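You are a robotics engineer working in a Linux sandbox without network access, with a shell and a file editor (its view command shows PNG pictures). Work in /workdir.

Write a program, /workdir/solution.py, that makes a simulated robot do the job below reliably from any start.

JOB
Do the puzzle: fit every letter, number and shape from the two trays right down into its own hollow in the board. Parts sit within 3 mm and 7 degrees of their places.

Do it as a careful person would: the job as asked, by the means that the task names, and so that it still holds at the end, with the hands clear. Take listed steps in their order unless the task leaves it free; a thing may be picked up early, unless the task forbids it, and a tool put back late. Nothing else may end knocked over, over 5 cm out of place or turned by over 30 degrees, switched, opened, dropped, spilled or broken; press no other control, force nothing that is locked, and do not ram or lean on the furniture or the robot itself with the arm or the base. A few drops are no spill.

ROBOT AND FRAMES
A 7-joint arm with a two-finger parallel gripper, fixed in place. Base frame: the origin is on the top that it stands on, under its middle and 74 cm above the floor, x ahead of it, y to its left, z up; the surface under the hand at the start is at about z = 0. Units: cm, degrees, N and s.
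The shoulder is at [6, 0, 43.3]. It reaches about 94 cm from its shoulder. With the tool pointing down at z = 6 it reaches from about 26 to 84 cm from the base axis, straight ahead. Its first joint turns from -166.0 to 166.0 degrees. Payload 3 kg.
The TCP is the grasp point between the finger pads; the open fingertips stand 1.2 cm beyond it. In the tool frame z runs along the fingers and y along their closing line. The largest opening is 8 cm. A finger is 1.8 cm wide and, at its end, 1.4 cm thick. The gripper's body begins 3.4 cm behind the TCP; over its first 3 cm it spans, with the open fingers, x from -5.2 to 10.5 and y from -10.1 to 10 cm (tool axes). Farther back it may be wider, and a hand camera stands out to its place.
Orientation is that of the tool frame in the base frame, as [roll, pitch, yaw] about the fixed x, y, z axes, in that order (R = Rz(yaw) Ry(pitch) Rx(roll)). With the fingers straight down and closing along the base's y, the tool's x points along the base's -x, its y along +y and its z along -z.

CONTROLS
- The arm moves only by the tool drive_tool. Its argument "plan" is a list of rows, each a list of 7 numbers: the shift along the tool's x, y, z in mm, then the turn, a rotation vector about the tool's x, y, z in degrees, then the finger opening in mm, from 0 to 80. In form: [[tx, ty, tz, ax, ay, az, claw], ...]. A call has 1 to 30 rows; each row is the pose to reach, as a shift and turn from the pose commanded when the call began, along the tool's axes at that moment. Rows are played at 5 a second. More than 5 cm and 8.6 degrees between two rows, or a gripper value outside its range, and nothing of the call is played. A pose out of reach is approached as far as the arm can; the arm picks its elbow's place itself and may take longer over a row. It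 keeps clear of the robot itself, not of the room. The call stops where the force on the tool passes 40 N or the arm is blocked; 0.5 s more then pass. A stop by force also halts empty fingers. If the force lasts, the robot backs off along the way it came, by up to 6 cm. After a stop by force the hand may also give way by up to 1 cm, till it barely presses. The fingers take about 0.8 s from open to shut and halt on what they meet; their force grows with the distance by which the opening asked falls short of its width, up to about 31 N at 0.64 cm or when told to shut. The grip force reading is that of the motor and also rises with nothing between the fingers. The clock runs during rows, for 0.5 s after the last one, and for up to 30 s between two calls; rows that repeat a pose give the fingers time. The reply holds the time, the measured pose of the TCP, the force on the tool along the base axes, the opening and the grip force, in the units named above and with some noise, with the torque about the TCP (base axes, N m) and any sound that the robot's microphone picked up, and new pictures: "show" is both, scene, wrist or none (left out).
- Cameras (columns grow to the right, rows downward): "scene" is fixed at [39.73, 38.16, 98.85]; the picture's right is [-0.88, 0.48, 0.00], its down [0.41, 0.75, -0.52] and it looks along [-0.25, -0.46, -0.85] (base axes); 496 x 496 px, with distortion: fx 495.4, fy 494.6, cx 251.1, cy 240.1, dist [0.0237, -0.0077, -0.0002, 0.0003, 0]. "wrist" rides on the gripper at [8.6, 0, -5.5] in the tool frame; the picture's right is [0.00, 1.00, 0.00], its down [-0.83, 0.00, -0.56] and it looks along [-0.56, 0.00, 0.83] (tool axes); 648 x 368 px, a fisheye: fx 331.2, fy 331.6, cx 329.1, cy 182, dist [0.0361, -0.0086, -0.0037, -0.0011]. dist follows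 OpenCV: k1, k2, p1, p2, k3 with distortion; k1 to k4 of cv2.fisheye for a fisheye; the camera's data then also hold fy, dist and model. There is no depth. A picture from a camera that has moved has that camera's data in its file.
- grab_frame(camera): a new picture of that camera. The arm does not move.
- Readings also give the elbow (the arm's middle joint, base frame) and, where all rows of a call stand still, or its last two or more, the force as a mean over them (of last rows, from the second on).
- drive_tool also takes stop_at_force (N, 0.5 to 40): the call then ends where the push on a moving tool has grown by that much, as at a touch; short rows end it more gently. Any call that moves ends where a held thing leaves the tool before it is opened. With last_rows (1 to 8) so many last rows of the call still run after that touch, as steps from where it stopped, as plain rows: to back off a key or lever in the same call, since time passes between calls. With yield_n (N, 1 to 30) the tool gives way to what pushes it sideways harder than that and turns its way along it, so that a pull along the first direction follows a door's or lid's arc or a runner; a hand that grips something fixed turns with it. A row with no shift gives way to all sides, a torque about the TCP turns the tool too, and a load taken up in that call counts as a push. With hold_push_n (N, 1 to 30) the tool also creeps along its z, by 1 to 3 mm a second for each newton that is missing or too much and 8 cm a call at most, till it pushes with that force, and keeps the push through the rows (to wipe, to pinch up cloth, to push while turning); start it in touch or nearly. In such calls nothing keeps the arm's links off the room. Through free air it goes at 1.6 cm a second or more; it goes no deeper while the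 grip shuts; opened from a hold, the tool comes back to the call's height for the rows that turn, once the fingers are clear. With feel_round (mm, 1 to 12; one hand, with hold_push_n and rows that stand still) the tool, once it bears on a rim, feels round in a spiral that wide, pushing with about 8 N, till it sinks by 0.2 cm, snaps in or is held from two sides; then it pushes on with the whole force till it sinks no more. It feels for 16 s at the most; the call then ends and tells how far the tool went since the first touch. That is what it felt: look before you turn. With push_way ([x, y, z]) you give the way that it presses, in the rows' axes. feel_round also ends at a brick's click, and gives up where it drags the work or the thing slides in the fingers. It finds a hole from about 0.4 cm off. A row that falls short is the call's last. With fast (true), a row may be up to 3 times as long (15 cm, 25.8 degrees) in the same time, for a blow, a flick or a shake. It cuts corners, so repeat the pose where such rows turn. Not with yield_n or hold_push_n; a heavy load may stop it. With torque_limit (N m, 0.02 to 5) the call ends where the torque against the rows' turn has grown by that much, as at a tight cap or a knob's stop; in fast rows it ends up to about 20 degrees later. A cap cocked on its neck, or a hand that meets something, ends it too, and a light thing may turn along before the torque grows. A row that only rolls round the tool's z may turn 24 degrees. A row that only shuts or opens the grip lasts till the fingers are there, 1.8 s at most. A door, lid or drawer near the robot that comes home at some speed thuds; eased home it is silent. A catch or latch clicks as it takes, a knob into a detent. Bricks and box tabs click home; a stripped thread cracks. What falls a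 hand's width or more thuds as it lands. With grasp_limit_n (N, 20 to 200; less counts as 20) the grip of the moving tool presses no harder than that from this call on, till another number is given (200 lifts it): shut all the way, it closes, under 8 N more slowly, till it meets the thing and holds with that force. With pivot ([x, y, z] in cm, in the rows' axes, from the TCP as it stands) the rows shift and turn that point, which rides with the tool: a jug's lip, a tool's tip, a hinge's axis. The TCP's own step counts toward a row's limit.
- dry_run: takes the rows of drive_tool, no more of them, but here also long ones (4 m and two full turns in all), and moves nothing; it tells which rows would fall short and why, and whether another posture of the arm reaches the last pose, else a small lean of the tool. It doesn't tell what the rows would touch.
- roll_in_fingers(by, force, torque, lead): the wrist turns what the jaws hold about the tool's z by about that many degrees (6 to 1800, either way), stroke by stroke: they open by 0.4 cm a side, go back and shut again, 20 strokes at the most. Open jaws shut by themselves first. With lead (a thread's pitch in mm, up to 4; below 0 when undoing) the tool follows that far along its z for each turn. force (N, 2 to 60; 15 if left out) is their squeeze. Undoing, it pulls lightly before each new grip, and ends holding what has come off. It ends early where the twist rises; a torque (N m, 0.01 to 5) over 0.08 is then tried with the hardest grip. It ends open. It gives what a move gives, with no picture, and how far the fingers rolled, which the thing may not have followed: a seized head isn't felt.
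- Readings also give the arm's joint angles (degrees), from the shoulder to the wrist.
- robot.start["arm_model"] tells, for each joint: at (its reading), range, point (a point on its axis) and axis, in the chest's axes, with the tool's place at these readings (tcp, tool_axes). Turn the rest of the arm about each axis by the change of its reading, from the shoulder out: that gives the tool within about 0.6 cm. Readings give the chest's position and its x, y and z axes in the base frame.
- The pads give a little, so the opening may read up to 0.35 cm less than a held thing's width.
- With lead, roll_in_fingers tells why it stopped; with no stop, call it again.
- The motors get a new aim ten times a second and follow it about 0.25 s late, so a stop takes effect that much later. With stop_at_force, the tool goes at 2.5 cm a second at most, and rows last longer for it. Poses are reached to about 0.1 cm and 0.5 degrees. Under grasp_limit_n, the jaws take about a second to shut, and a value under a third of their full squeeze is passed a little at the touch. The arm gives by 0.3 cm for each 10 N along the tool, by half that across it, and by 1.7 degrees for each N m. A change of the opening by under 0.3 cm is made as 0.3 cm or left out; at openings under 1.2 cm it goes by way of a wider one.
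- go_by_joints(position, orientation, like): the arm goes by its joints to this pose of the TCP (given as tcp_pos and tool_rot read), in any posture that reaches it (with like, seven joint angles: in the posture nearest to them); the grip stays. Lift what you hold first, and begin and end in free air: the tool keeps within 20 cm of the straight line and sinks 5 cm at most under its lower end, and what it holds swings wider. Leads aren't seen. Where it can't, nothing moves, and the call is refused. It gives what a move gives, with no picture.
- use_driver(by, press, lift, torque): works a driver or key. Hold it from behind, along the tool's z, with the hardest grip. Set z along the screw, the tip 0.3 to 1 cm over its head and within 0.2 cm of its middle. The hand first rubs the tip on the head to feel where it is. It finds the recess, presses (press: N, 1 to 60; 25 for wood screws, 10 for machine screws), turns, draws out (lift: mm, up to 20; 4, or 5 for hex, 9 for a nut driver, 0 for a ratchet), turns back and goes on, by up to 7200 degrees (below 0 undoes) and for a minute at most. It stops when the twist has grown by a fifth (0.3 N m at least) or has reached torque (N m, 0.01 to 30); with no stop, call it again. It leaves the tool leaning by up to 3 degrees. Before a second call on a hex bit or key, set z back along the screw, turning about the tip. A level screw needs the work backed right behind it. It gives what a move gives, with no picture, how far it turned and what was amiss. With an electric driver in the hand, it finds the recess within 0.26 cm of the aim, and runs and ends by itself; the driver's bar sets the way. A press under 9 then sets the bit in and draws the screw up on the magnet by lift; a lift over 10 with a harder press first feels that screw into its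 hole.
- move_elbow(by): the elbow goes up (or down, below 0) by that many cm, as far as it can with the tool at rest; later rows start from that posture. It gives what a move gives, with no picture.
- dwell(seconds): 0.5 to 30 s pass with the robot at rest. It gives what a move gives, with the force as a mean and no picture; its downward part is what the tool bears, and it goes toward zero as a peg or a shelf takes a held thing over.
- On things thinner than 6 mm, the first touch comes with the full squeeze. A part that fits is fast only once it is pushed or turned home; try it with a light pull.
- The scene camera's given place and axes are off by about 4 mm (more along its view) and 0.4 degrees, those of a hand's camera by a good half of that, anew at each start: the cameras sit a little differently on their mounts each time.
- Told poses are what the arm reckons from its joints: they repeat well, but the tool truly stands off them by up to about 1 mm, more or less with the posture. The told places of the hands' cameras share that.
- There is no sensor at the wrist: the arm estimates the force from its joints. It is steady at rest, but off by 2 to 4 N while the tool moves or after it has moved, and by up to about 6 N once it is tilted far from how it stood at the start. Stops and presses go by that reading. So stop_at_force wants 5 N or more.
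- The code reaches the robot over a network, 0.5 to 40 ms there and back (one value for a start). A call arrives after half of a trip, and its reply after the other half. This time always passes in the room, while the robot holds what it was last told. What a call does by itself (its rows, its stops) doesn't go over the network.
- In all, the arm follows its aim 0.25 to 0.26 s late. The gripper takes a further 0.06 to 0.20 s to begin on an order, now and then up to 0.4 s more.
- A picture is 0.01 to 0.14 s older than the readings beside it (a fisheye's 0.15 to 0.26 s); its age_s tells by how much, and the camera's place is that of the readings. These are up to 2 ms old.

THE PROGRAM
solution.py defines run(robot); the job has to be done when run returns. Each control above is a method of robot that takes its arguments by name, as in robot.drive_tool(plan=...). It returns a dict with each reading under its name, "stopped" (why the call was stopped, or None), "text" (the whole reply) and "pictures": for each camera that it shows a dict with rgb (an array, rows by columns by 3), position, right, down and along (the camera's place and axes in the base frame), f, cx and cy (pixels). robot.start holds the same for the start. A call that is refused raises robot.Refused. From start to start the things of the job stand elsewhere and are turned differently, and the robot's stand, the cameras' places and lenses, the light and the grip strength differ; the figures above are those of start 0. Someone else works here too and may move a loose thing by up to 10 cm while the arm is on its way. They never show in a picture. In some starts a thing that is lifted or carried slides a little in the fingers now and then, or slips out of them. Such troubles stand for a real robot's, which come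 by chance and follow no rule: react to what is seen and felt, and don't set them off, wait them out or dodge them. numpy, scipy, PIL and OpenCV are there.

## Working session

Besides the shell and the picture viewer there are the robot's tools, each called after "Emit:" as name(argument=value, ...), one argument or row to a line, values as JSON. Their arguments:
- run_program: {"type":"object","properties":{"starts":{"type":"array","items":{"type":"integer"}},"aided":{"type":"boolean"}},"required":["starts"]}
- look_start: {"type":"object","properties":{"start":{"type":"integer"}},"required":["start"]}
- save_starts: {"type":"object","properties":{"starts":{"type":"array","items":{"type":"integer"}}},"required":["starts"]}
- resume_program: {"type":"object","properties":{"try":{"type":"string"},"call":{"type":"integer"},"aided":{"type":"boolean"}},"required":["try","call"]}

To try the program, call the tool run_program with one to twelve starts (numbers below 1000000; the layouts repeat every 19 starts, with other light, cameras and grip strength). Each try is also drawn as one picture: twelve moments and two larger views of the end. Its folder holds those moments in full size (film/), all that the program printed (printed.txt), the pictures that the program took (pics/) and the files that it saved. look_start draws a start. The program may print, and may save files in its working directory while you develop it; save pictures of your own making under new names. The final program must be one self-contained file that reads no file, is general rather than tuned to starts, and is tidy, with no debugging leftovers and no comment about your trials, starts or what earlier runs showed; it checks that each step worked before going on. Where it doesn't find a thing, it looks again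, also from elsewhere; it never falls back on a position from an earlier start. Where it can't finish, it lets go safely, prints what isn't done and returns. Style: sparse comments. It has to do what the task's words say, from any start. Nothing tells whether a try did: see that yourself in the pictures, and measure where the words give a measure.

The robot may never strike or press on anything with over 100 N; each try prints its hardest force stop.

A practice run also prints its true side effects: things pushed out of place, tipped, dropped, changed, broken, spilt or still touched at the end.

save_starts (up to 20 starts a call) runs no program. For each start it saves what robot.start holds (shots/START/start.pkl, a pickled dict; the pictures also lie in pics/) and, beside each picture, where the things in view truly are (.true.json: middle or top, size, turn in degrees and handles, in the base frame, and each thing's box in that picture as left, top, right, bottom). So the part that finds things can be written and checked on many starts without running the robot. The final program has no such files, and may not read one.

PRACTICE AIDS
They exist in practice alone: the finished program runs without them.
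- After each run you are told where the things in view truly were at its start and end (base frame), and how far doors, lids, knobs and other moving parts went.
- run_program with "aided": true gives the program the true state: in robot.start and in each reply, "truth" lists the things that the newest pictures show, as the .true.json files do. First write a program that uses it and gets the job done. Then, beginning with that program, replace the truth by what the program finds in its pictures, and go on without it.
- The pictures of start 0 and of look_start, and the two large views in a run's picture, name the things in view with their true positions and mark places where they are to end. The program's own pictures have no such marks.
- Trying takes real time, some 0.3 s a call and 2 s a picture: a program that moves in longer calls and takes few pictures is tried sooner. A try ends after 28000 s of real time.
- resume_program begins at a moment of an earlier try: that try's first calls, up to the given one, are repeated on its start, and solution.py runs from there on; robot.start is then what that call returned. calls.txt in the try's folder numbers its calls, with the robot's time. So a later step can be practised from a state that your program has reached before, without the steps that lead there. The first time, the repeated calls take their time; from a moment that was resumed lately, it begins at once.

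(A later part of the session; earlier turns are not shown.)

```bash
cd /workdir; sed -n 520,1020p solution.py
```

```text
    def aligned(c):
        # Told camera places differ slightly from posture to posture.
        return views[:1] + [view.displaced(by) for view, by in zip(views[1:], c[7:].reshape(-1, 2))]

    spread = [*spread, 0.4] + [0.7, 0.7] * (len(views) - 1)
    change = np.zeros(len(spread))
    for reach in reaches:
        edges = [piece_edges(view, shape, placed(change), reach, boxes) for view in aligned(change)]
        edges = [(k, *found) for k, found in enumerate(edges) if found is not None]
        if not edges:
            return Sighting(guess, 0.0, 0)

        def misfits(c):
            pose, now = placed(c), aligned(c)
            return [((now[k].project(apply(pose, points)) - pixel) * across).sum(axis=1) + c[6] * outer
                    for k, points, pixel, across, _, outer in edges]

        weights = np.concatenate([found * np.where(outer, 1, 0.25) for *_, found, outer in edges])
        change = solve(lambda c: np.concatenate(misfits(c)), change, spread, weights, max(1.0, 0.7 * reach))
    pose, shares = placed(change), []
    for misfit, (_, points, _, _, found, outer) in zip(misfits(change), edges):
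        close = found & (np.abs(misfit) < 1.3)
        upper = outer & (apply(pose, points)[:, 2] > apply(pose, CENTRE)[2])
        shares += [close[part].mean() for part in (outer, upper) if part.sum() >= 20]
    return Sighting(pose, min(shares), len(edges))


def match_outline(view, shape, guesses, boxes=(), lookalikes=()):
    """Slide each guess sideways to where its silhouette best covers the piece's colour: gains and shifts."""
    scale, half, room = 7.0, 32, 17
    centre = apply(guesses[0], CENTRE)
    axis = np.arange(-half - room, half + room + 1) / scale
    points = at_height(lattice(axis, axis), 0) + centre
    pixels = view.project(points).reshape(len(axis), -1, 2)
    paint = sample(view.paint(shape.colour), pixels)
    known = view.shows(points, boxes, 1).reshape(paint.shape) * (1 - paint * sample(view.covered(lookalikes), pixels))
    coloured, plain = paint * known, (1 - paint) * known
    ends = np.cumsum([len(loop) for loop in shape.loops])[:-1]
    corners = np.stack([at_height(shape.outline, z) for z in (0, THICK)])
    gains, shifts = [], []
    for guess in guesses:
        rays = apply(guess, corners) - view.eye
        flat = (view.eye - centre)[:2] + rays[..., :2] * (centre[2] - view.eye[2]) / rays[..., 2:]
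        cells = np.round((flat * scale + half) * 16).astype(np.int32)
        body = np.zeros((2 * half + 1,) * 2, np.float32)
        for face in cells:
            cv2.fillPoly(body, np.split(face, ends), 1.0, shift=4)
        cv2.polylines(body, np.ascontiguousarray(cells.swapaxes(0, 1)), False, 1.0, shift=4)
        body = 0.5 * (body + cv2.erode(body, np.ones((3, 3))))
        _, gain, _, corner = cv2.minMaxLoc(cv2.matchTemplate(coloured - plain, body, cv2.TM_CCORR))
        gains.append(gain / scale ** 2)
        shifts.append([*((np.array(corner) - room) / scale), 0])
    return np.array(gains), np.array(shifts)


def blobs(view, shape, z, lookalikes):
    """Middles, at the height z, of the patches of a piece's colour that could be the piece."""
    mask = (view.paint(shape.colour) > 0.5) & (view.covered(lookalikes) == 0)
    mask = cv2.morphologyEx(mask.astype(np.uint8), cv2.MORPH_OPEN, np.ones((3, 3)))
    _, _, stats, centres = cv2.connectedComponentsWithStats(mask)
    found = []
    for area, pixel in zip(stats[1:, cv2.CC_STAT_AREA], centres[1:]):
        point = view.ground(pixel, z) if area > 40 else None
        if point is not None:
            size = area * (np.linalg.norm(point - view.eye) / view.focal[0]) ** 2
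            if 0.35 * shape.area < size < 70:
                found.append(point)
    return found


def crossing(eyes, targets):
    """The point nearest to the lines from the eyes through their targets."""
    ways = [(target - eye) / np.linalg.norm(target - eye) for eye, target in zip(eyes, targets)]
    planes = [np.eye(3) - np.outer(way, way) for way in ways]
    return np.linalg.solve(sum(planes), sum(plane @ eye for plane, eye in zip(planes, eyes)))


def search_pose(views, shape, centre, slants, boxes, lookalikes):
    """Find a piece near a point in two views, trying every turn at these slants."""
    def ranked(guesses):
        matches = [match_outline(view, shape, guesses, boxes, lookalikes) for view in views]
        for k in np.argsort(-sum(gains for gains, _ in matches)):
            middle = apply(guesses[k], CENTRE)
            place = crossing([view.eye for view in views], [middle + shifts[k] for _, shifts in matches])
            yield shifted(guesses[k], place - middle)

    turns = [frame(yaw=way, pitch=tilt) @ frame(yaw=spin - way) @ inverse(frame(CENTRE))
             for tilt in slants if tilt <= 90 or not shape.reversible
             for way in np.linspace(0, 360, int(20 * np.sin(np.radians(tilt))) + 1, endpoint=False)
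             for spin in np.arange(0, 360 / shape.turns, 15)]
    centre = apply(next(ranked([shifted(turn, centre) for turn in turns[::len(turns) // 100 + 1]])), CENTRE)
    centre[2] = np.clip(centre[2], 1, 6)
    starts = []
    for pose in ranked([shifted(turn, centre) for turn in turns]):
        if all(angle_between(shape.nearest(pose, other), other) > 24 for other in starts):
            starts.append(pose)
        if len(starts) == 4:
            break
    best = Sighting(None, 0.0, 0)
    for start in starts:
        if 0.5 < apply(start, CENTRE)[2] < 7:
            start = next(ranked([turned(start, by) for by in lattice(*[(-12, -6, 0, 6, 12)] * 3)]))
            seen = fit_piece(views, shape, start, ANYHOW, (8, 5, 3, 2, 2), boxes)
            if seen.support > best.support and apply(seen.pose, shape.body)[:, 2].min() > -0.7:
                best = seen
    return best


# ---------------------------------------------------------------- the arm

SHOULDER = np.array([6.0, 0.0, 43.3])
PLATE = (np.eye(4), (-20, -12.6, 7.3), (15.1, 22.6, 10))
COLUMN = (np.eye(4), (-8, -7, 10), (13, 7, 50))
FLIP = np.diag([-1.0, 1.0, -1.0, 1.0])
OPEN = 8.0
CAMERA = np.array([8.6, 0.0, -5.5])
CAMERA_AXIS = np.array([-0.56, 0.0, 0.83])
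HAND = np.vstack([
    lattice([-2.1, 2.1], np.linspace(-10.1, 10.1, 17), [-3.4]),
    lattice([-2.6, 2.6], np.linspace(-10.1, 10.1, 9), [-6.4, -9.4]),
    lattice([-5.2, -3.9, -2.6], [-2.1, -0.7, 0.7, 2.1], [-5.0, -8.8]),
    [(x, y, z) for x, z in ((7.2, -6.3), (9.4, -5), (10.5, -6.7), (8.4, -8.3), (5, -8)) for y in (-1.4, 0, 1.4)],
])


class Setback(Exception):
    """A step did not work out; the job looks again and goes on."""


def tool_frame(xyz, yaw, lean=0.0, roll=0.0):
    """Fingers down and the camera behind them along the yaw; a lean lifts the camera."""
    return frame(xyz, yaw, lean, roll) @ FLIP


def tool_angles(pose):
    r = pose @ FLIP
    return heading(r), azimuth((np.hypot(*r[:2, 0]), -r[2, 0])), azimuth((r[2, 2], r[2, 1]))


def bearing(xyz):
    return azimuth(xyz - SHOULDER)


def twist(pose):
    """The tool's yaw against the arm's, which the last joint has to supply."""
    return wrap(tool_angles(pose)[0] - bearing(pose[:3, 3]), -135)


def finger_points(opening):
    one = lattice(np.linspace(-0.9, 0.9, 5), [0, 0.7, 1.4], [1.2, 0.4, -0.4, -1.2, -2.2])
    one[:, 1] = opening / 2 + one[:, 1] * (1 + 0.35 * np.maximum(0, -0.4 - one[:, 2]))
    return np.vstack([one, one * [1, -1, 1]])


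def finger_boxes(pose, opening):
    inner = opening / 2 + 0.12
    boxes = []
    for side in (pose, pose @ frame(yaw=180)):
        boxes.append((side, (-1.05, inner, -0.9), (1.05, inner + 1.5, 1.3)))
        boxes.append((side, (-1.3, inner + 0.2, -3.6), (1.3, inner + 2.9, -0.7)))
    return boxes


def stand_clearance(pose):
    points = apply(pose, HAND)
    plate = np.linalg.norm(points - np.clip(points, PLATE[1], PLATE[2]), axis=1)
    column = np.hypot(points[:, 0] - SHOULDER[0], points[:, 1]) - np.interp(points[:, 2], [14, 24, 32], [7, 6, 10])
    return min(plate.min(), column.min())


def stretch(pose):
    """The distance from shoulder to wrist, which the arm can vary from 20 to 71."""
    way = apply(pose, [0, 0, -20.7]) - SHOULDER
    along = way @ pose[:3, 2]
    return float(np.hypot(along, np.linalg.norm(way - along * pose[:3, 2]) - 8.8))


def strain(pose):
    """How awkward a tool pose is for the arm; infinite where it cannot be taken."""
    clear, length, turn = stand_clearance(pose), stretch(pose), twist(pose)
    if clear < 0.1 or not 20.5 < length < 70.5 or not -112 < turn < 195:
        return np.inf
    return 0.8 * max(0, 2 - clear) + 0.3 * max(0, 26 - length, length - 66) + 0.5 * (turn / 90) ** 2


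def route(start, goal, cruise):
    """Waypoints at or above the cruising height that swing out round the robot's stand."""
    a, b = (np.array([*p[:2, 3], max(p[2, 3], cruise), twist(p), *tool_angles(p)[1:]]) for p in (start, goal))
    count = int(max(np.linalg.norm(b[:3] - a[:3]) / 7, np.abs(b[3:] - a[3:]).max() / 25)) + 1
    poses = [raised(start, a[2] - start[2, 3])]
    for share in np.arange(1, count) / count:
        *xyz, turn, lean, roll = a + (b - a) * share
        way = bearing(xyz)
        pose = tool_frame(xyz, way + turn, lean, roll)
        while stand_clearance(pose) < 2.5 or stretch(pose) < 24:
            pose = shifted(pose, frame(yaw=way)[:3, 0])
        poses.append(pose)
    return poses + [raised(goal, b[2] - goal[2, 3]), goal]


def split(start, poses, step):
    rows = []
    for pose in poses:
        turn = turn_between(start, pose)
        count = int(max(distance(start, pose) / step, np.linalg.norm(turn) / 8)) + 1
        change = np.array([*(pose - start)[:3, 3], *(start[:3, :3] @ turn)])
        rows += [nudged(start, change * k / count) for k in range(1, count + 1)]
        start = pose
    return rows


class Arm:
    def __init__(self, robot):
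        self.robot = robot
        self.claw = OPEN
        self.holding = False
        self.read(robot.start)

    def read(self, reply):
        roll, pitch, yaw = reply["tool_rot"]
        self.stopped = reply.get("stopped")
        self.pose = frame(reply["tcp_pos"], yaw, pitch, roll)
        self.opening = reply["gripper_width"]
        if self.holding and self.opening < self.claw + 0.25:
            self.holding = False
            raise Setback("it slipped out of the fingers")

    def rows(self, poses):
        return [[*(10 * apply(inverse(self.pose), pose[:3, 3])).tolist(), *turn_between(self.pose, pose).tolist(),
                 10.0 * float(np.clip(self.claw, 0, OPEN))] for pose in poses]

    def play(self, poses, step, **options):
        """Go through the poses in short steps; True unless something stopped the arm."""
        rows = split(self.pose, poses, step)
        for first in range(0, len(rows), 20):
            try:
                self.read(self.robot.drive_tool(plan=self.rows(rows[first:first + 20]), **options))
            except self.robot.Refused as refusal:
                raise Setback(f"a move was refused: {refusal}") from None
            if self.stopped:
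                return False
        return True

    def feel(self, poses, step):
        """Go through the poses until a light touch; True if there was none."""
        return self.play(poses, step, stop_at_force=7)

    def move(self, poses, step=3.5):
        if not self.play(poses + poses[-1:], step):
            raise Setback(f"a move was {self.stopped}")
        if 0.3 < distance(self.pose, poses[-1]) < 3:
            self.play(poses[-1:], step)
        if distance(self.pose, poses[-1]) > 0.6:
            raise Setback("a pose was out of reach")

    def can_follow(self, poses):
        try:
            return "fall short" not in self.robot.dry_run(plan=self.rows(poses[-30:]))["text"]
        except self.robot.Refused:
            return False

    def set_claw(self, opening):
        self.claw = opening
        self.holding = False
        self.play([self.pose] * 3, 1)

    def raise_elbow(self):
        with suppress(self.robot.Refused):
            self.read(self.robot.move_elbow(by=20))

    def picture(self, camera):
        return self.robot.grab_frame(camera=camera)["pictures"][camera]


# ---------------------------------------------------------------- what is where

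ROOM_BEHIND_BOARD = 28.0
SEATED_TOP = BOARD_TOP - HOLLOW_DEPTH + THICK
LYING, LEANING, STANDING, OVERTURNED = (0, 10), (22, 35, 48), (60, 75, 90, 105, 120), (135, 150, 165, 180)
LEVEL = (1.0, 1.0, 0.04, 0.2, 0.2, 15)
TRAY_PLACES = [(-33, 0), (33, 0), (33, -9), (-33, -9), (33, 9), (-33, 9)]
OTHER_PLACES = [(0, 0), (12, 18), (-12, 18), (-50, 0), (50, 0), (-15, -18), (15, -18)]


class Table:
    """The board and the pieces, as last seen by the hand's camera."""

    def __init__(self, arm):
        self.arm = arm
        self.shapes = make_shapes()
        self.mount = np.eye(4)
        self.board = None
        self.room = None
        self.seated = set()
        self.loose = {}
        self.stray_views = {}
        self.tray_places = {}
        self.held = None
        self.hold = None

    def missing(self):
        return [shape for shape in self.shapes if shape not in self.seated]

    def seat(self, shape):
        return frame(self.board[:3, 3], heading(self.board)) @ shape.home

    def pieces(self, but=None):
        poses = {**self.loose, **{shape: self.seat(shape) for shape in self.seated}}
        return [(shape, pose) for shape, pose in poses.items() if shape is not but]

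    def forget(self, shape):
        self.seated.discard(shape)
        self.stray_views.pop(shape, None)
        self.loose.pop(shape, None)

    def over_board(self, points, margin=0.0):
        return (np.abs(apply(inverse(self.board), points)[..., :2]) < BOARD_HALF + margin).all(axis=-1)

    def floor(self, points):
        return np.where(self.over_board(points, 0.15), BOARD_TOP, TRAY_FLOOR)

    def screens(self, shape):
        """The boxes that can hide parts of a piece."""
        slab = (self.board, (*-BOARD_HALF, -BOARD_TOP), (*BOARD_HALF, -0.2))
        return [slab] + [other.box(pose, -0.15) for other, pose in self.pieces(shape)]

    def lookalikes(self, shape):
        """The known things of a piece's colour: the other pieces and the floors of hollows."""
        return ([apply(pose, other.body) for other, pose in self.pieces(shape) if other.colour == shape.colour]
                + [apply(self.seat(other), at_height(other.rim_loop, HOLLOW_DEPTH))
                   for other in self.missing() if other.colour == shape.colour])

    def effort(self, tool):
        """The arm's strain, plus a price for leaning toward whatever stands behind the table."""
        if self.room is None:
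            return strain(tool)
        reach = apply(self.room @ tool, [(0, 0, -29), (0, 6, -5), (0, -6, -5), (6, 0, -6)])[:, 1].max() + 4.5
        over = max(0, reach - ROOM_BEHIND_BOARD)
        return strain(tool) + over ** 2 / 3 if over < 4 else np.inf

    def route(self, goal):
        """A way to the goal on which the hand and its load just clear all pieces."""
        load = [HAND, finger_points(OPEN)] + ([apply(self.hold, self.held.body)] if self.held else [])
        hang = max(-(np.vstack(load) @ pose[2, :3]).min() for pose in (self.arm.pose, goal))
        top = max([SEATED_TOP] + [apply(pose, shape.body)[:, 2].max() for shape, pose in self.loose.items()])
        return route(self.arm.pose, goal, top + 0.9 + hang)

    def travel(self, goal):
        self.arm.move(self.route(goal))

    def look(self):
        boxes = [PLATE, COLUMN, *finger_boxes(self.arm.pose, self.arm.opening)]
        return View(self.arm.picture("wrist"), self.mount, boxes)

    def look_at(self, point, span, swing=0, lean=25):
        """A view of a point from about that far, from the least awkward pose."""
        options = []
        patch = point + lattice([-3, 3], [-3, 3], [0])
        for turn, more, back in lattice([0, -25, 25, -50, 50], [0, -12, 12, -25], [0, 4, -4, 8, -8, -14]):
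            pose = tool_frame((0, 0, 0), bearing(point) + swing + turn, lean + more)
            aim = point + back * frame(yaw=bearing(point))[:3, 0]
            pose[:3, 3] = aim - apply(pose, CAMERA + span * CAMERA_AXIS)
            pose[2, 3] = max(pose[2, 3], 8)
            cost = abs(turn) / 40 + abs(more) / 20 + abs(back) * 7 / span
            cost += hidden(patch, apply(pose, CAMERA), [PLATE]).sum()
            options.append((cost + self.effort(pose), pose))
        for cost, pose in sorted(options, key=lambda option: option[0])[:12]:
            if np.isfinite(cost) and self.arm.can_follow(self.route(pose)):
                self.travel(pose)
                return self.look()
        raise Setback("a place could not be looked at")

    def look_aside(self, point):
        """A second view of a point from a step to the side, for depth."""
        step = 0.4 * np.linalg.norm(apply(self.arm.pose, CAMERA) - point)
        way = frame(yaw=tool_angles(self.arm.pose)[0])[:3, 1]
        options = [shifted(self.arm.pose, side * step * way + (0, 0, 0.5)) for side in (-1, 1)]

        def cost(pose):
            aside = abs((pose[:3, 3] - point) @ way)
            return self.effort(pose) + aside / step + 3 * hidden(point[None], apply(pose, CAMERA), [PLATE])[0]

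        for pose in sorted(options, key=cost):
            if np.isfinite(cost(pose)) and self.arm.can_follow([pose]):
                self.arm.move([pose] * 2)
                return self.look()
        raise Setback("there is no room for a second view")

    def board_by_pieces(self, view, rough):
        """The board's pose from the pieces seated in it, or None."""
        homes, places = [], []
        for shape in self.seated:
            guess = rough @ shape.home
            guess = shifted(guess, match_outline(view, shape, [guess])[1][0])
            seen = fit_piece([view], shape, guess, LEVEL, (5, 3, 2), [(rough, (-30, -30, -2), (30, 30, -0.2))])
            if seen.support > 0.6:
                homes.append(shape.home[:2, 3] @ [1, 1j])
                places.append(seen.pose[:2, 3] @ [1, 1j])
        homes, places = np.array(homes), np.array(places)
        while len(homes) >= 4:
            yaw = np.angle(np.vdot(homes - homes.mean(), places - places.mean()))
            origins = places - homes * np.exp(1j * yaw)
            misfit = np.abs(origins - origins.mean())
            if misfit.max() < 0.3:
                return frame((origins.mean().real, origins.mean().imag, BOARD_TOP), np.degrees(yaw))
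            homes, places = np.delete(homes, misfit.argmax()), np.delete(places, misfit.argmax())
        return None

    def board_guesses(self):
        yield self.board
        yield spot_board(View(self.arm.picture("scene"), boxes=[PLATE, COLUMN]), self.shapes)
        for way in (0, -45, 45, -85, 85):
            with suppress(Setback):
                yield spot_board(self.look_at(apply(frame(yaw=way), (36, 0, 0)), 36), self.shapes)

    def find_board(self):
        """Locate the board afresh, and return the view that shows it."""
        for guess in self.board_guesses():
            if guess is None:
                continue
            if self.board is None:
                self.room = inverse(guess)
            view = self.look_at(guess[:3, 3], 28, lean=30)
            rough = spot_board(view, self.shapes)
            for start in (rough, guess):
                if start is None:
                    continue
                found = self.board_by_pieces(view, start)
                if found is None and self.missing():
                    seen = fit_board(view, start, self.missing(), (1, 1, 0.3, 0.3, 0.3, 3), (9, 6, 4, 2, 2))
                    found = seen.pose if seen.support > 0.5 and seen.count > 150 else None
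                if found is not None:
                    self.board = frame((*found[:2, 3], BOARD_TOP), heading(found))
                    return view
        raise Setback("the board was not found")

    def calibrate(self):
        views = [self.find_board()]
        for span, swing, lean in ((20, -55, 25), (19, 0, 5), (20, 55, 25)):
            views.append(self.look_at(self.board[:3, 3], span, swing, lean))
        mount, seen = calibrate(views, self.board, self.shapes)
        if seen.support < 0.85:
            raise Setback("the views of the board do not agree")
        self.mount, self.board = mount, seen.pose

    def track_board(self, view, spread, reaches):
        """Refit the board to the empty hollows in view; False when they are not where expected."""
        boxes = [shape.box(pose) for shape, pose in self.pieces()] + [self.held.box(self.arm.pose @ self.hold)]
        seen = fit_board(view, frame(self.board[:3, 3], heading(self.board)), self.missing(), spread, reaches, boxes)
        if seen.support < 0.65 or seen.count < 30:
            return False
        self.board = seen.pose
        return True

    def in_view(self, view, shape, pose):
        return view.shows(apply(pose, at_height(shape.outline[::4], THICK))).mean() > 0.7

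    def fit_flat(self, view, shape, guess, reaches):
        level = frame((*guess[:2, 3], TRAY_FLOOR), heading(guess))
        return fit_piece([view], shape, level, LEVEL, reaches, self.screens(shape))

    def search_flat(self, view, shape):
        """The best match for a piece that lies flat beside the board."""
        best = Sighting(None, 0.0, 0)
        for point in blobs(view, shape, TRAY_FLOOR + THICK / 2, self.lookalikes(shape)):
            if not self.over_board(point):
                guesses = [frame(point - CENTRE, yaw) for yaw in np.arange(0, 360 / shape.turns, 6)]
                gains, shifts = match_outline(view, shape, guesses)
                guess = shifted(guesses[gains.argmax()], shifts[gains.argmax()])
                if gains.max() > 0.5 * shape.area and self.in_view(view, shape, guess):
                    seen = self.fit_flat(view, shape, guess, (8, 5, 3, 2))
                    best = max(best, seen, key=lambda s: s.support)
        return best

    def note_pieces(self, view):
        """Update the pieces in the trays from a view; those gone from their places are forgotten."""
        flat = [shape for shape in self.missing() if shape not in self.stray_views and shape is not self.held]
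        unseen = []
        for shape in flat:
            if shape in self.loose and self.in_view(view, shape, self.loose[shape]):
                seen = self.fit_flat(view, shape, self.loose.pop(shape), (7, 4, 2, 2))
                if seen.support > 0.7:
                    self.loose[shape] = seen.pose
                    continue
            unseen.append(shape)
        for shape in unseen:
            seen = self.search_flat(view, shape)
            if seen.support > 0.7:
                self.loose[shape] = seen.pose
                self.tray_places.setdefault(shape, seen.pose[:2, 3])

    def is_home(self, shape, pose):
        seat = shape.nearest(self.seat(shape), pose)
        heights = apply(pose, at_height(shape.outline, 0))[:, 2] - seat[2, 3]
        return (np.hypot(*(apply(pose, CENTRE) - apply(seat, CENTRE))[:2]) < 0.3 and angle_between(pose, seat) < 8
                and heights.max() < 0.3 and heights.mean() > -0.35)

    def check_seat(self, views, shape):
        """Whether the piece is seen down on the floor of its hollow; it takes two views the first time."""
        seat, needed = self.seat(shape), 1 if shape in self.seated else 2
```

```bash
cd /workdir; sed -n 1020,1514p solution.py
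```

```text
        seat, needed = self.seat(shape), 1 if shape in self.seated else 2
        seen = fit_piece(views, shape, seat, (0.2, 0.2, 0.4, 5, 5, 4), (7, 4, 2, 2), self.screens(shape))
        self.forget(shape)
        if seen.count >= needed and seen.support > 0.7 and self.is_home(shape, seen.pose):
            self.seated.add(shape)
        return shape in self.seated

    def search_near(self, views, shape, point, slant_sets):
        """The best fit of a piece near a point; the sets of slants are tried until one fits well."""
        screens, lookalikes = self.screens(shape), self.lookalikes(shape)
        centres = sorted(blobs(views[0], shape, point[2], lookalikes), key=lambda p: np.linalg.norm(p - point))
        centres = [p for p in centres[:2] if np.linalg.norm(p - point) < 12] + [point]
        best = Sighting(None, 0.0, 0)
        for slants, centre in product(slant_sets, centres):
            if best.support < 0.87:
                seen = search_pose(views, shape, centre, slants, screens, lookalikes)
                if seen.count > 1 and seen.support > best.support + 0.03:
                    best = seen
        if best.pose is not None and not shape.reversible:
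            # Some pieces look almost the same turned over.
            over = fit_piece(views, shape, turned(best.pose, 180 * best.pose[:3, 0]), ANYHOW, (5, 3, 2, 2), screens)
            best = max(best, over, key=lambda seen: seen.support - 0.02 * (slant(seen.pose) > 90))
        return best

    def examine(self, shape, point):
        """Look closely for a piece near a point, however it may lie; True when found."""
        point = np.array([*point[:2], SEATED_TOP])
        views = [self.look_at(point, 20), self.look_aside(point)]
        self.forget(shape)
        if np.linalg.norm(self.seat(shape)[:3, 3] - point) < 9 and self.check_seat(views, shape):
            return True
        best = self.search_near(views, shape, point, [LYING, LEANING, STANDING] + [OVERTURNED] * (not shape.reversible))
        if best.support > 0.4 and on_edge(best.pose):
            # Which face is which shows only from the side.
            point = apply(best.pose, CENTRE)
            swing = wrap(azimuth(best.pose[:3, 2]) - bearing(point), -90, 180)
            self.loose[shape] = best.pose
            with suppress(Setback):
                more = views + [self.look_at(point, 18, swing, 0)]
                again = self.search_near(more, shape, point, [STANDING])
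                if again.support > 0.6:
                    best, views = again, more
            self.forget(shape)
        if best.support < 0.6:
            return False
        self.loose[shape], self.stray_views[shape] = best.pose, views
        return True

    def known(self, shape):
        return shape in self.loose or shape in self.seated

    def scan(self, point):
        """Note the pieces round a point, and return the view; None if the arm cannot look there."""
        try:
            view = self.look_at(np.array([*point[:2], BOARD_TOP]), 27, lean=20)
        except Setback as trouble:
            print(f"while searching, {trouble}")
            self.arm.raise_elbow()
            return None
        self.note_pieces(view)
        return view

    def survey(self):
        """Look over the trays on both sides of the board until all pieces are known."""
        for place in TRAY_PLACES:
            if not all(self.known(shape) for shape in self.shapes):
                self.scan(apply(self.board, (*place, 0)))

    def seek(self, shape, near):
        """Look for a piece all over the table, first round a point if one is given."""
        points = [apply(self.board, (*place, 0)) for place in TRAY_PLACES + OTHER_PLACES]
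        if near is not None:
            points = [near] + sorted(points, key=lambda point: np.linalg.norm(point - near))
        for point in points:
            view = None if self.known(shape) else self.scan(point)
            for spot in blobs(view, shape, SEATED_TOP, self.lookalikes(shape))[:3] if view else ():
                if not self.known(shape) and np.linalg.norm(spot - point) < 22:
                    with suppress(Setback):
                        self.examine(shape, spot)

    def confirm(self, view, shape):
        """Bring a loose piece's pose up to date; False if it is no longer there."""
        if shape in self.stray_views:
            views = self.stray_views[shape] + [view]
            seen = fit_piece(views, shape, self.loose[shape], (0.3, 0.3, 0.3, 4, 4, 4), (6, 3, 2), self.screens(shape))
            self.loose[shape] = seen.pose
            if seen.support < 0.3:
                self.forget(shape)
        self.note_pieces(view)
        return shape in self.loose

    def see_held(self, view):
        """Measure how the piece sits in the fingers now."""
        shape, guess = self.held, self.arm.pose @ self.hold
        axes = frame(yaw=tool_angles(self.arm.pose)[0])[:3, :3]
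        seen = fit_piece([view], shape, guess, (0.4, 0.2, 0.15, 0.7, 3, 8), (7, 4, 2, 2), axes=axes)
        if seen.support < 0.85:
            guesses = [turned(raised(guess, drop), axes @ [0, pitch, yaw])
                       for drop, pitch, yaw in lattice([0, -0.5], np.arange(-40, 41, 8), np.arange(-24, 25, 6))]
            gains, shifts = match_outline(view, shape, guesses, lookalikes=self.lookalikes(shape))
            for k in np.argsort(-gains)[:6]:
                again = fit_piece([view], shape, shifted(guesses[k], shifts[k]), (0.5, 0.5, 0.5, 1.5, 8, 8),
                                  (9, 6, 4, 2, 2), axes=axes)
                if again.support > seen.support + 0.03:
                    seen = again
        if seen.support < 0.55:
            raise Setback("it cannot be made out in the fingers")
        self.hold = inverse(self.arm.pose) @ seen.pose


# ---------------------------------------------------------------- the job

BITE = 1.15
LIFT = 3.0
DETOUR = 7.0
LEANS = (0, 10, 20, 30, 38, 45)
AIMS = [(0, 0), (0, 0), (0.08, 0), (-0.08, 0), (0, 0.08), (0, -0.08)]

Plan = namedtuple("Plan", "cost pick hold width seat")


def level_line(pose):
    return np.cross(pose[:3, 2], [0, 0, 1]) / np.hypot(*pose[:2, 2])


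def flat_holds(shape, pose):
    """Holds across a piece's outline, each as its pose in the tool's frame, a width and a price."""
    leans = LEANS if slant(pose) < 5 else range(-175, 180, 10)
    for grip, flip, lean in product(shape.grips, [0] if shape.turns % 2 == 0 else [0, 180], leans):
        t = np.radians(lean)
        above = 1.2 * abs(np.cos(t)) + 0.9 * abs(np.sin(t)) - BITE
        tcp = (0.2 * np.clip(lean / 20, -1, 1), 0, THICK + above if abs(lean) <= 90 else -above)
        tool = frame((*grip.middle, 0), grip.angle + flip) @ tool_frame(tcp, 0, lean)
        # An overturned piece is easiest to stand up on a long edge.
        yield inverse(tool), grip.width, grip.cost + (6 - grip.width) * (slant(pose) > 125)


def level_holds(shape, pose, floor):
    """Holds on the outermost points of a steep piece, with the pads side by side."""
    level, rim = level_line(pose), apply(pose, at_height(shape.outline, THICK / 2))
    across = rim @ level
    ends = np.array(min(product(rim[across > across.max() - 0.04], rim[across < across.min() + 0.04]),
                        key=lambda pair: abs(pair[0][2] - pair[1][2]) - 0.1 * pair[0][2]))
    contacts = ends[:, None] + np.linspace(-1, 1, 11)[:, None] * pose[:3, 2]
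    for turn, lean in product((-90, 90), (-12, 0, 15, 30, 45)):
        tool = tool_frame(ends.mean(axis=0), azimuth(level) + turn, lean)
        tool = raised(tool, max(0, floor + 0.1 - apply(tool, finger_points(OPEN))[:, 2].min()))
        on_pad = np.abs(apply(inverse(tool), contacts)[..., ::2]) < (0.85, 1.05)
        share = on_pad.all(axis=-1).mean(axis=1).min()
        if share > 0.3:
            yield inverse(tool) @ pose, np.ptp(across), 2 * (1 - share)


def face_holds(shape, pose):
    """Holds by both faces, at the top of a piece that stands on its edge."""
    level = level_line(pose)
    upright = turned(pose, level * (slant(pose) - 90))
    spine = apply(upright, at_height(shape.spine.data, THICK / 2))
    aside = (spine - spine.mean(axis=0)) @ level
    tcp = spine[(spine[:, 2] - 0.5 * np.abs(aside)).argmax()] + (0, 0, shape.pen - 0.8)
    for turn, lean in product((0, 180), (0, 12, 25)):
        yield inverse(tool_frame(tcp, azimuth(level) + turn, lean)) @ upright, THICK, 0.0


def makeshift_holds(shape, hold, width, price):
    """Versions of a hold, shallower or to one side, in which both pads still bear on the piece."""
    points = apply(hold, shape.wall)
    contacts = [points[side * points[:, 1] > width / 2 - 0.05] for side in (-1, 1)]
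    for x, z in product((0, -0.5, 0.5), (0, 0.3, 0.6, 0.9)):
        on_pad = [(np.abs(ends[:, ::2] + (x, z)) < (0.65, 0.8)).all(axis=1).any() for ends in contacts]
        if (x or z) and all(on_pad):
            yield shifted(hold, (x, 0, z)), width, price + 1.5 + 2 * abs(x) + 3 * z


def fits_hand(shape, hold, width):
    """Whether the piece stays clear of the palm and of the fingers above their pads."""
    x, y, z = apply(hold, shape.body).T
    at_palm = (np.abs(x) < 2.8) & (z < -3.1)
    at_fingers = (np.abs(x) < 1) & (z < -1) & (np.abs(y) > width / 2 + 0.2)
    return not (at_palm | at_fingers).any()


def least_slant(hold):
    """How flat the hand can lay a piece down with this hold."""
    return min(slant(tool_frame((0, 0, 0), 0, lean) @ hold) for lean in range(-30, 46, 5))


def stand_off(tool):
    """The pose from which the camera has a clear view of the place under the tool."""
    return shifted(tool, apply(frame(yaw=tool_angles(tool)[0]), (4.5, 0, LIFT + 0.5)))


def drawn_back(tool, by):
    """The tool moved as nearly upward as its pads can slide."""
    up = np.array([0, 0, 1]) - tool[2, 1] * tool[:3, 1]
    return shifted(tool, by * up / np.linalg.norm(up))


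class Job:
    def __init__(self, robot):
        self.arm = Arm(robot)
        self.table = Table(self.arm)
        self.misses = []
        self.ledges = []
        self.last_seen = {}

    def leeway(self, points, but):
        """The least distance of points from the other pieces."""
        return min([shape.clearance(apply(inverse(pose), points)).min() for shape, pose in self.table.pieces(but)
                    if np.linalg.norm(points - pose[:3, 3], axis=1).min() < 5] + [2.0])

    def station_cost(self, shape, pose, hold, opening):
        """The price of taking or leaving a piece at this pose with this hold."""
        table, tool = self.table, pose @ inverse(hold)
        _, lean, roll = tool_angles(tool)
        if not -41 < lean < 47 or abs(roll) > 30:
            return np.inf
        cost = table.effort(tool)
        if np.isfinite(cost):
            cost = max(cost, table.effort(raised(tool, LIFT)), table.effort(stand_off(tool)))
        hand, fingers = apply(tool, HAND), apply(tool, finger_points(opening))
        too_low = hand[:, 2].min() < BOARD_TOP + 0.3 or min(fingers[:, 2] - table.floor(fingers)) < 0.05
        if too_low or not np.isfinite(cost):
            return np.inf
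        leeway = self.leeway(np.vstack([fingers, hand]), shape)
        if leeway < 0.08:
            return np.inf
        blind = [hidden(apply(tool, [(0, 0, 1)]), apply(p, CAMERA), [PLATE])[0] for p in (stand_off(tool), tool)]
        missed = sum(distance(tool, other) < 1.5 and abs(tool[:3, 1] @ other[:3, 1]) > 0.95 for other in self.misses)
        missed += sum(np.hypot(x - tool[0, 3], y - tool[1, 3]) < 3 and fingers[:, 2].min() < z - 0.1
                      for x, y, z in self.ledges)
        return (cost + 3 * max(0, 0.6 - leeway) + 3 * blind[0] + 0.5 * blind[1] + 4 * missed
                + abs(lean - 20) / 50 + abs(roll) / 10)

    def stations(self, shape, poses, hold, opening):
        options = [(self.station_cost(shape, pose, hold, opening), pose) for pose in poses]
        return sorted((option for option in options if np.isfinite(option[0])), key=lambda option: option[0])

    def reachable(self, tool):
        return self.arm.can_follow(self.table.route(stand_off(tool)) + [raised(tool, LIFT), tool])

    def plans(self, shape, pose):
        """Ways to take a piece from a pose, best first; those without a seat only serve to move it."""
        holds = [(hold, shape.alike(pose)) for hold in flat_holds(shape, pose)]
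        if 30 < slant(pose) < 150:
            floor = self.table.floor(apply(pose, shape.body)).max()
            holds += [(hold, [pose]) for hold in level_holds(shape, pose, floor)]
        if on_edge(pose):
            holds += [(hold, [pose]) for hold in face_holds(shape, pose)]
        found = []
        for hold, likes in holds:
            likes = [like for like in likes if -15 < tool_angles(like @ inverse(hold[0]))[1] < 50]
            found += self.plans_with(shape, likes, *hold, slack=10)
            if likes and shape in self.table.stray_views:
                for makeshift in makeshift_holds(shape, *hold):
                    found += self.plans_with(shape, likes, *makeshift, slack=3)
        return sorted(found, key=lambda plan: plan.cost)

    def plans_with(self, shape, poses, hold, width, price, slack):
        """The plans for one hold; the pads square up a piece that is rolled against them by the slack."""
        picks = []
        for pose in poses:
            yaw, _, roll = tool_angles(pose @ inverse(hold))
            picks.append(turned(pose, frame(yaw=yaw)[:3, 0] * -np.clip(roll, -slack, slack)))
        picks = self.stations(shape, picks, hold, width + 1.0)[:3]
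        if not picks or not fits_hand(shape, hold, width):
            return []
        seats = self.stations(shape, shape.alike(self.table.seat(shape)), hold, width + 0.7)[:3]
        rest = least_slant(hold)
        detour = DETOUR + rest / 15 + 5 * (rest > 50) + 10 * (rest > 115)
        return [Plan(price + cost + more, pick, hold, width, seat)
                for (cost, pick), (more, seat) in product(picks, [*seats, (detour, None)])]

    def choose(self, shape):
        """The best plan whose two ends the arm can reach."""
        tried = {}

        def within_reach(tool):
            if tool.tobytes() not in tried and len(tried) < 60:
                tried[tool.tobytes()] = self.reachable(tool)
            return tried.get(tool.tobytes(), False)

        for plan in self.plans(shape, self.table.loose[shape]):
            if all(within_reach(pose @ inverse(plan.hold)) for pose in (plan.seat, plan.pick) if pose is not None):
                return plan
        raise Setback("no grip reaches it")

    def approach(self, shape):
        """Stand off the piece with a plan that a fresh look confirms."""
        table = self.table
        for _ in range(3):
            before, plan = table.loose[shape], self.choose(shape)
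            self.last_seen[shape] = before[:3, 3]
            self.arm.claw = OPEN
            table.travel(stand_off(plan.pick @ inverse(plan.hold)))
            if not table.confirm(table.look(), shape):
                break
            now = shape.nearest(table.loose[shape], before)
            pick = now @ inverse(before) @ plan.pick
            if (distance(now, before) < 1.0 and angle_between(now, before) < 10
                    and np.isfinite(self.station_cost(shape, pick, plan.hold, plan.width + 0.9))):
                return plan._replace(pick=pick)
        raise Setback("it does not lie where it was seen")

    def take(self, shape, plan):
        arm, table, tool = self.arm, self.table, plan.pick @ inverse(plan.hold)
        arm.claw = plan.width + 1.0
        arm.move([drawn_back(tool, LIFT)])
        arm.feel([drawn_back(tool, 0.6), tool], 0.5)
        if distance(arm.pose, tool) > 0.45:
            self.misses.append(tool)
            self.ledges.append((*tool[:2, 3], apply(arm.pose, finger_points(arm.claw))[:, 2].min()))
            table.forget(shape)
            raise Setback("the fingers met something on the way down")
        hold = inverse(arm.pose) @ plan.pick
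        hold[1, 3] = plan.hold[1, 3]
        table.forget(shape)
        # Just enough for the full squeeze, so that empty fingers cannot shut into a fallen piece.
        arm.set_claw(plan.width - 0.85)
        if not -0.45 < arm.opening - plan.width < 0.3:
            self.misses.append(tool)
            arm.set_claw(plan.width + 1.0)
            raise Setback("the grip missed")
        arm.holding, table.held, table.hold = True, shape, hold
        arm.move([raised(tool, LIFT), raised(tool, LIFT), stand_off(tool)], step=1.5)

    def fit_in(self, shape, seat):
        """Carry the held piece to its hollow and lower it to the floor."""
        arm, table = self.arm, self.table

        def goal():
            return shape.nearest(table.seat(shape), seat) @ inverse(table.hold)

        for aim in AIMS:
            table.travel(stand_off(goal()))
            view = table.look()
            table.see_held(view)
            if not table.track_board(view, (0.3, 0.3, 0.05, 0.1, 0.1, 0.3), (8, 4, 2, 2)):
                table.find_board()
                continue
            if not np.isfinite(self.station_cost(shape, goal() @ table.hold, table.hold, arm.opening + 0.5)):
                raise Setback("it needs another grip")
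            arm.move([raised(goal(), LIFT)] * 2, step=1.5)
            if arm.feel([raised(goal(), HOLLOW_DEPTH + 0.7)], 0.6):
                table.track_board(table.look(), (0.07, 0.07, 0.03, 0.1, 0.1, 0.1), (4, 2, 2))
                tool = shifted(goal(), (*aim, 0))
                for height in (0.4, 0.2):
                    arm.play([raised(tool, HOLLOW_DEPTH + height)] * 2, 1)
                arm.feel([raised(tool, -0.2)], 0.1)
                if arm.pose[2, 3] - tool[2, 3] < 0.25:
                    return
            arm.move([raised(goal(), LIFT)] * 2 + [stand_off(goal())], step=1.5)
        raise Setback("it does not go into its hollow")

    def let_go(self):
        """Open just enough, and draw back."""
        arm, table, tool = self.arm, self.table, self.arm.pose
        self.last_seen[table.held] = apply(tool @ table.hold, CENTRE)
        table.held = None
        arm.set_claw(max(arm.opening, arm.claw + 0.75) + 0.75)
        arm.move([raised(tool, LIFT)], step=1.0)
        arm.claw = OPEN
        arm.move([stand_off(tool)])

    def free_places(self, shape, lean):
        """Poses in the trays for the held piece with the tool at this lean, best first."""
        table, options = self.table, []
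        places = at_height(np.array(list(table.tray_places.values())).reshape(-1, 2), 0)
        sides = apply(inverse(table.board), places)[:, 0] > 0
        for (place, side), yaw in product(zip(places, sides), range(0, 360, 30)):
            tool = tool_frame((0, 0, 0), yaw, lean)
            body = apply(tool @ table.hold, shape.body)
            lowest = min(body[:, 2].min(), apply(tool, finger_points(OPEN))[:, 2].min() - 0.1)
            pose = shifted(tool @ table.hold, (*(place - body.mean(axis=0))[:2], TRAY_FLOOR - lowest))
            cost = self.station_cost(shape, pose, table.hold, self.arm.opening + 0.8)
            crowded = 2 - self.leeway(apply(pose, shape.body), shape) if np.isfinite(cost) else 2
            if crowded < 1.5:
                outlying = np.linalg.norm(place - places[sides == side].mean(axis=0)) * (slant(pose) > 10)
                options.append((cost + crowded + (outlying / 7) ** 2 + distance(pose, self.arm.pose) / 40, pose))
        return [pose for _, pose in sorted(options, key=lambda option: option[0])]

    def parking_poses(self, shape):
        """Where the held piece can be left, as flat as the hold allows and preferably with a way on."""
        hold, now = self.table.hold, tool_angles(self.arm.pose)[1]
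        leans = sorted(range(-39, 46, 3), key=lambda lean: slant(tool_frame((0, 0, 0), 0, lean) @ hold))
        by_faces = abs(hold[1, 2]) > 0.7
        for lean in [now] if by_faces else leans:
            dead_ends = []
            for pose in self.free_places(shape, lean)[:8]:
                if self.reachable(pose @ inverse(hold)):
                    if slant(pose) > 5 or any(plan.seat is not None for plan in self.plans(shape, pose)[:1]):
                        yield pose
                    else:
                        dead_ends.append(pose)
            yield from dead_ends

    def put_down(self):
        """Leave the held piece in a tray, or failing that right below the hand."""
        arm, table = self.arm, self.table
        for pose in islice(self.parking_poses(table.held), 3):
            tool = pose @ inverse(table.hold)
            with suppress(Setback):
                table.travel(stand_off(tool))
                arm.move([raised(tool, LIFT)] * 2, step=1.5)
                break
            if not arm.holding:
                break
        with suppress(Setback):
            if arm.holding:
                lowest = apply(arm.pose @ table.hold, table.held.body)[:, 2].min()
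                arm.feel([raised(arm.pose, -lowest - 0.3)], 0.3)
        self.let_go()

    def recover(self):
        """Get the hand empty and clear after a setback."""
        arm, table = self.arm, self.table
        with suppress(Setback):
            if arm.holding:
                arm.play([raised(arm.pose, max(0, 6.3 - arm.pose[2, 3]))], 1)
                self.put_down()
        with suppress(Setback):
            if table.held:
                self.let_go()
        with suppress(Setback):
            arm.play([raised(arm.pose, np.clip(9 - arm.pose[2, 3], 0, LIFT))], 1)
            arm.claw = OPEN
            arm.raise_elbow()

    def locate(self, shape):
        table, near = self.table, self.last_seen.get(shape)
        if near is not None:
            with suppress(Setback):
                table.examine(shape, near)
        table.seek(shape, near)
        if not table.known(shape) and not table.examine(shape, table.seat(shape)[:3, 3]):
            raise Setback("it was not found")

    def do_piece(self, shape):
        table = self.table
        if not table.known(shape):
            self.locate(shape)
        if shape in table.seated:
            return
        plan = self.approach(shape)
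        self.take(shape, plan)
        if plan.seat is None:
            self.put_down()
            return
        self.fit_in(shape, plan.seat)
        self.let_go()
        if not table.check_seat([table.look(), table.look_aside(self.last_seen[shape])], shape):
            raise Setback("it is not seen down in its hollow")

    def inspect(self):
        """Look over the whole board once more, and closely at any piece in doubt."""
        table = self.table
        views = [table.find_board(), table.look_aside(table.board[:3, 3])]
        for shape in [shape for shape in table.shapes if shape in table.seated]:
            if not table.check_seat(views, shape):
                self.last_seen[shape] = table.seat(shape)[:3, 3]
        for shape in table.missing():
            if shape in self.last_seen and not table.known(shape):
                table.examine(shape, self.last_seen[shape])

    def attempt(self, step, name):
        """Run a step; after trouble of any kind, say so and get the hand empty and clear."""
        try:
            step()
            return True
        except Exception as trouble:
            print(f"{name}: {trouble}")
            self.recover()
            return False

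    def solve(self):
        table = self.table
        if not any(self.attempt(table.calibrate, "board") for _ in range(3)):
            return
        self.attempt(table.survey, "first look")
        for _ in range(3):
            for shape in sorted(table.missing(), key=lambda shape: shape.home[1, 3]):
                for _ in range(5):
                    if shape not in table.seated:
                        self.attempt(lambda: self.do_piece(shape), shape.name)
            self.attempt(self.inspect, "last look")
            if not table.missing():
                return


def run(robot):
    job = Job(robot)
    job.solve()
    job.recover()
    left = [shape.name for shape in job.table.missing()]
    print("Not in their hollows: " + ", ".join(left) if left else "All pieces are in their hollows.")
```

```bash
cd /workdir; ls runs/016_start313 runs/016_start313/film | head -40; cat runs/016_start31[345]/printed.txt; cat dev/stat.sh; ls start0 start0/pics; ls shots | head -3
```

```text
runs/016_start313:
calls.txt
film
film.png
pics
printed.txt
solution.py

runs/016_start313/film:
00_0s.png
01_19s.png
02_44s.png
03_63s.png
04_88s.png
05_116s.png
06_147s.png
07_184s.png
08_229s.png
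09_270s.png
10_336s.png
11_417s.png
A: it slipped out of the fingers
All pieces are in their hollows.
c: it slipped out of the fingers
All pieces are in their hollows.
1: it does not lie where it was seen
All pieces are in their hollows.
python3 - "$@" <<'PY'
import re,sys,glob,numpy as np
H=[];P=[]
for pat in sys.argv[1:]:
  for f in sorted(glob.glob(f'/workdir/runs/{pat}*/log.txt')):
    name='';first=True
    for l in open(f):
        w=l.split()
        if len(w)>2 and w[1]=='plan': name=w[2];first=True
        v=[float(x) for x in re.findall(r'-?\d+\.?\d*',l)]
        if len(w)>1 and w[1]=='held':
            if abs(v[3])>0.2 or max(abs(v[4]),abs(v[5]))>3 or abs(v[6])>5 or v[7]<0.8: print(f.split('/')[-2],name,l.strip())
            H.append(v[1:8])
        if len(w)>1 and w[1]=='push' and w[2][0]=='[': P.append(v[5])
H=np.array(H); P=np.array(P); print(len(H),'held sd',H.std(0).round(2),'pushes',len(P),'on rim',(P>0.25).sum())
PY
start0:
pics

start0/pics:
000_scene.json
000_scene.png
000_wrist.json
000_wrist.png
0
1
10
```

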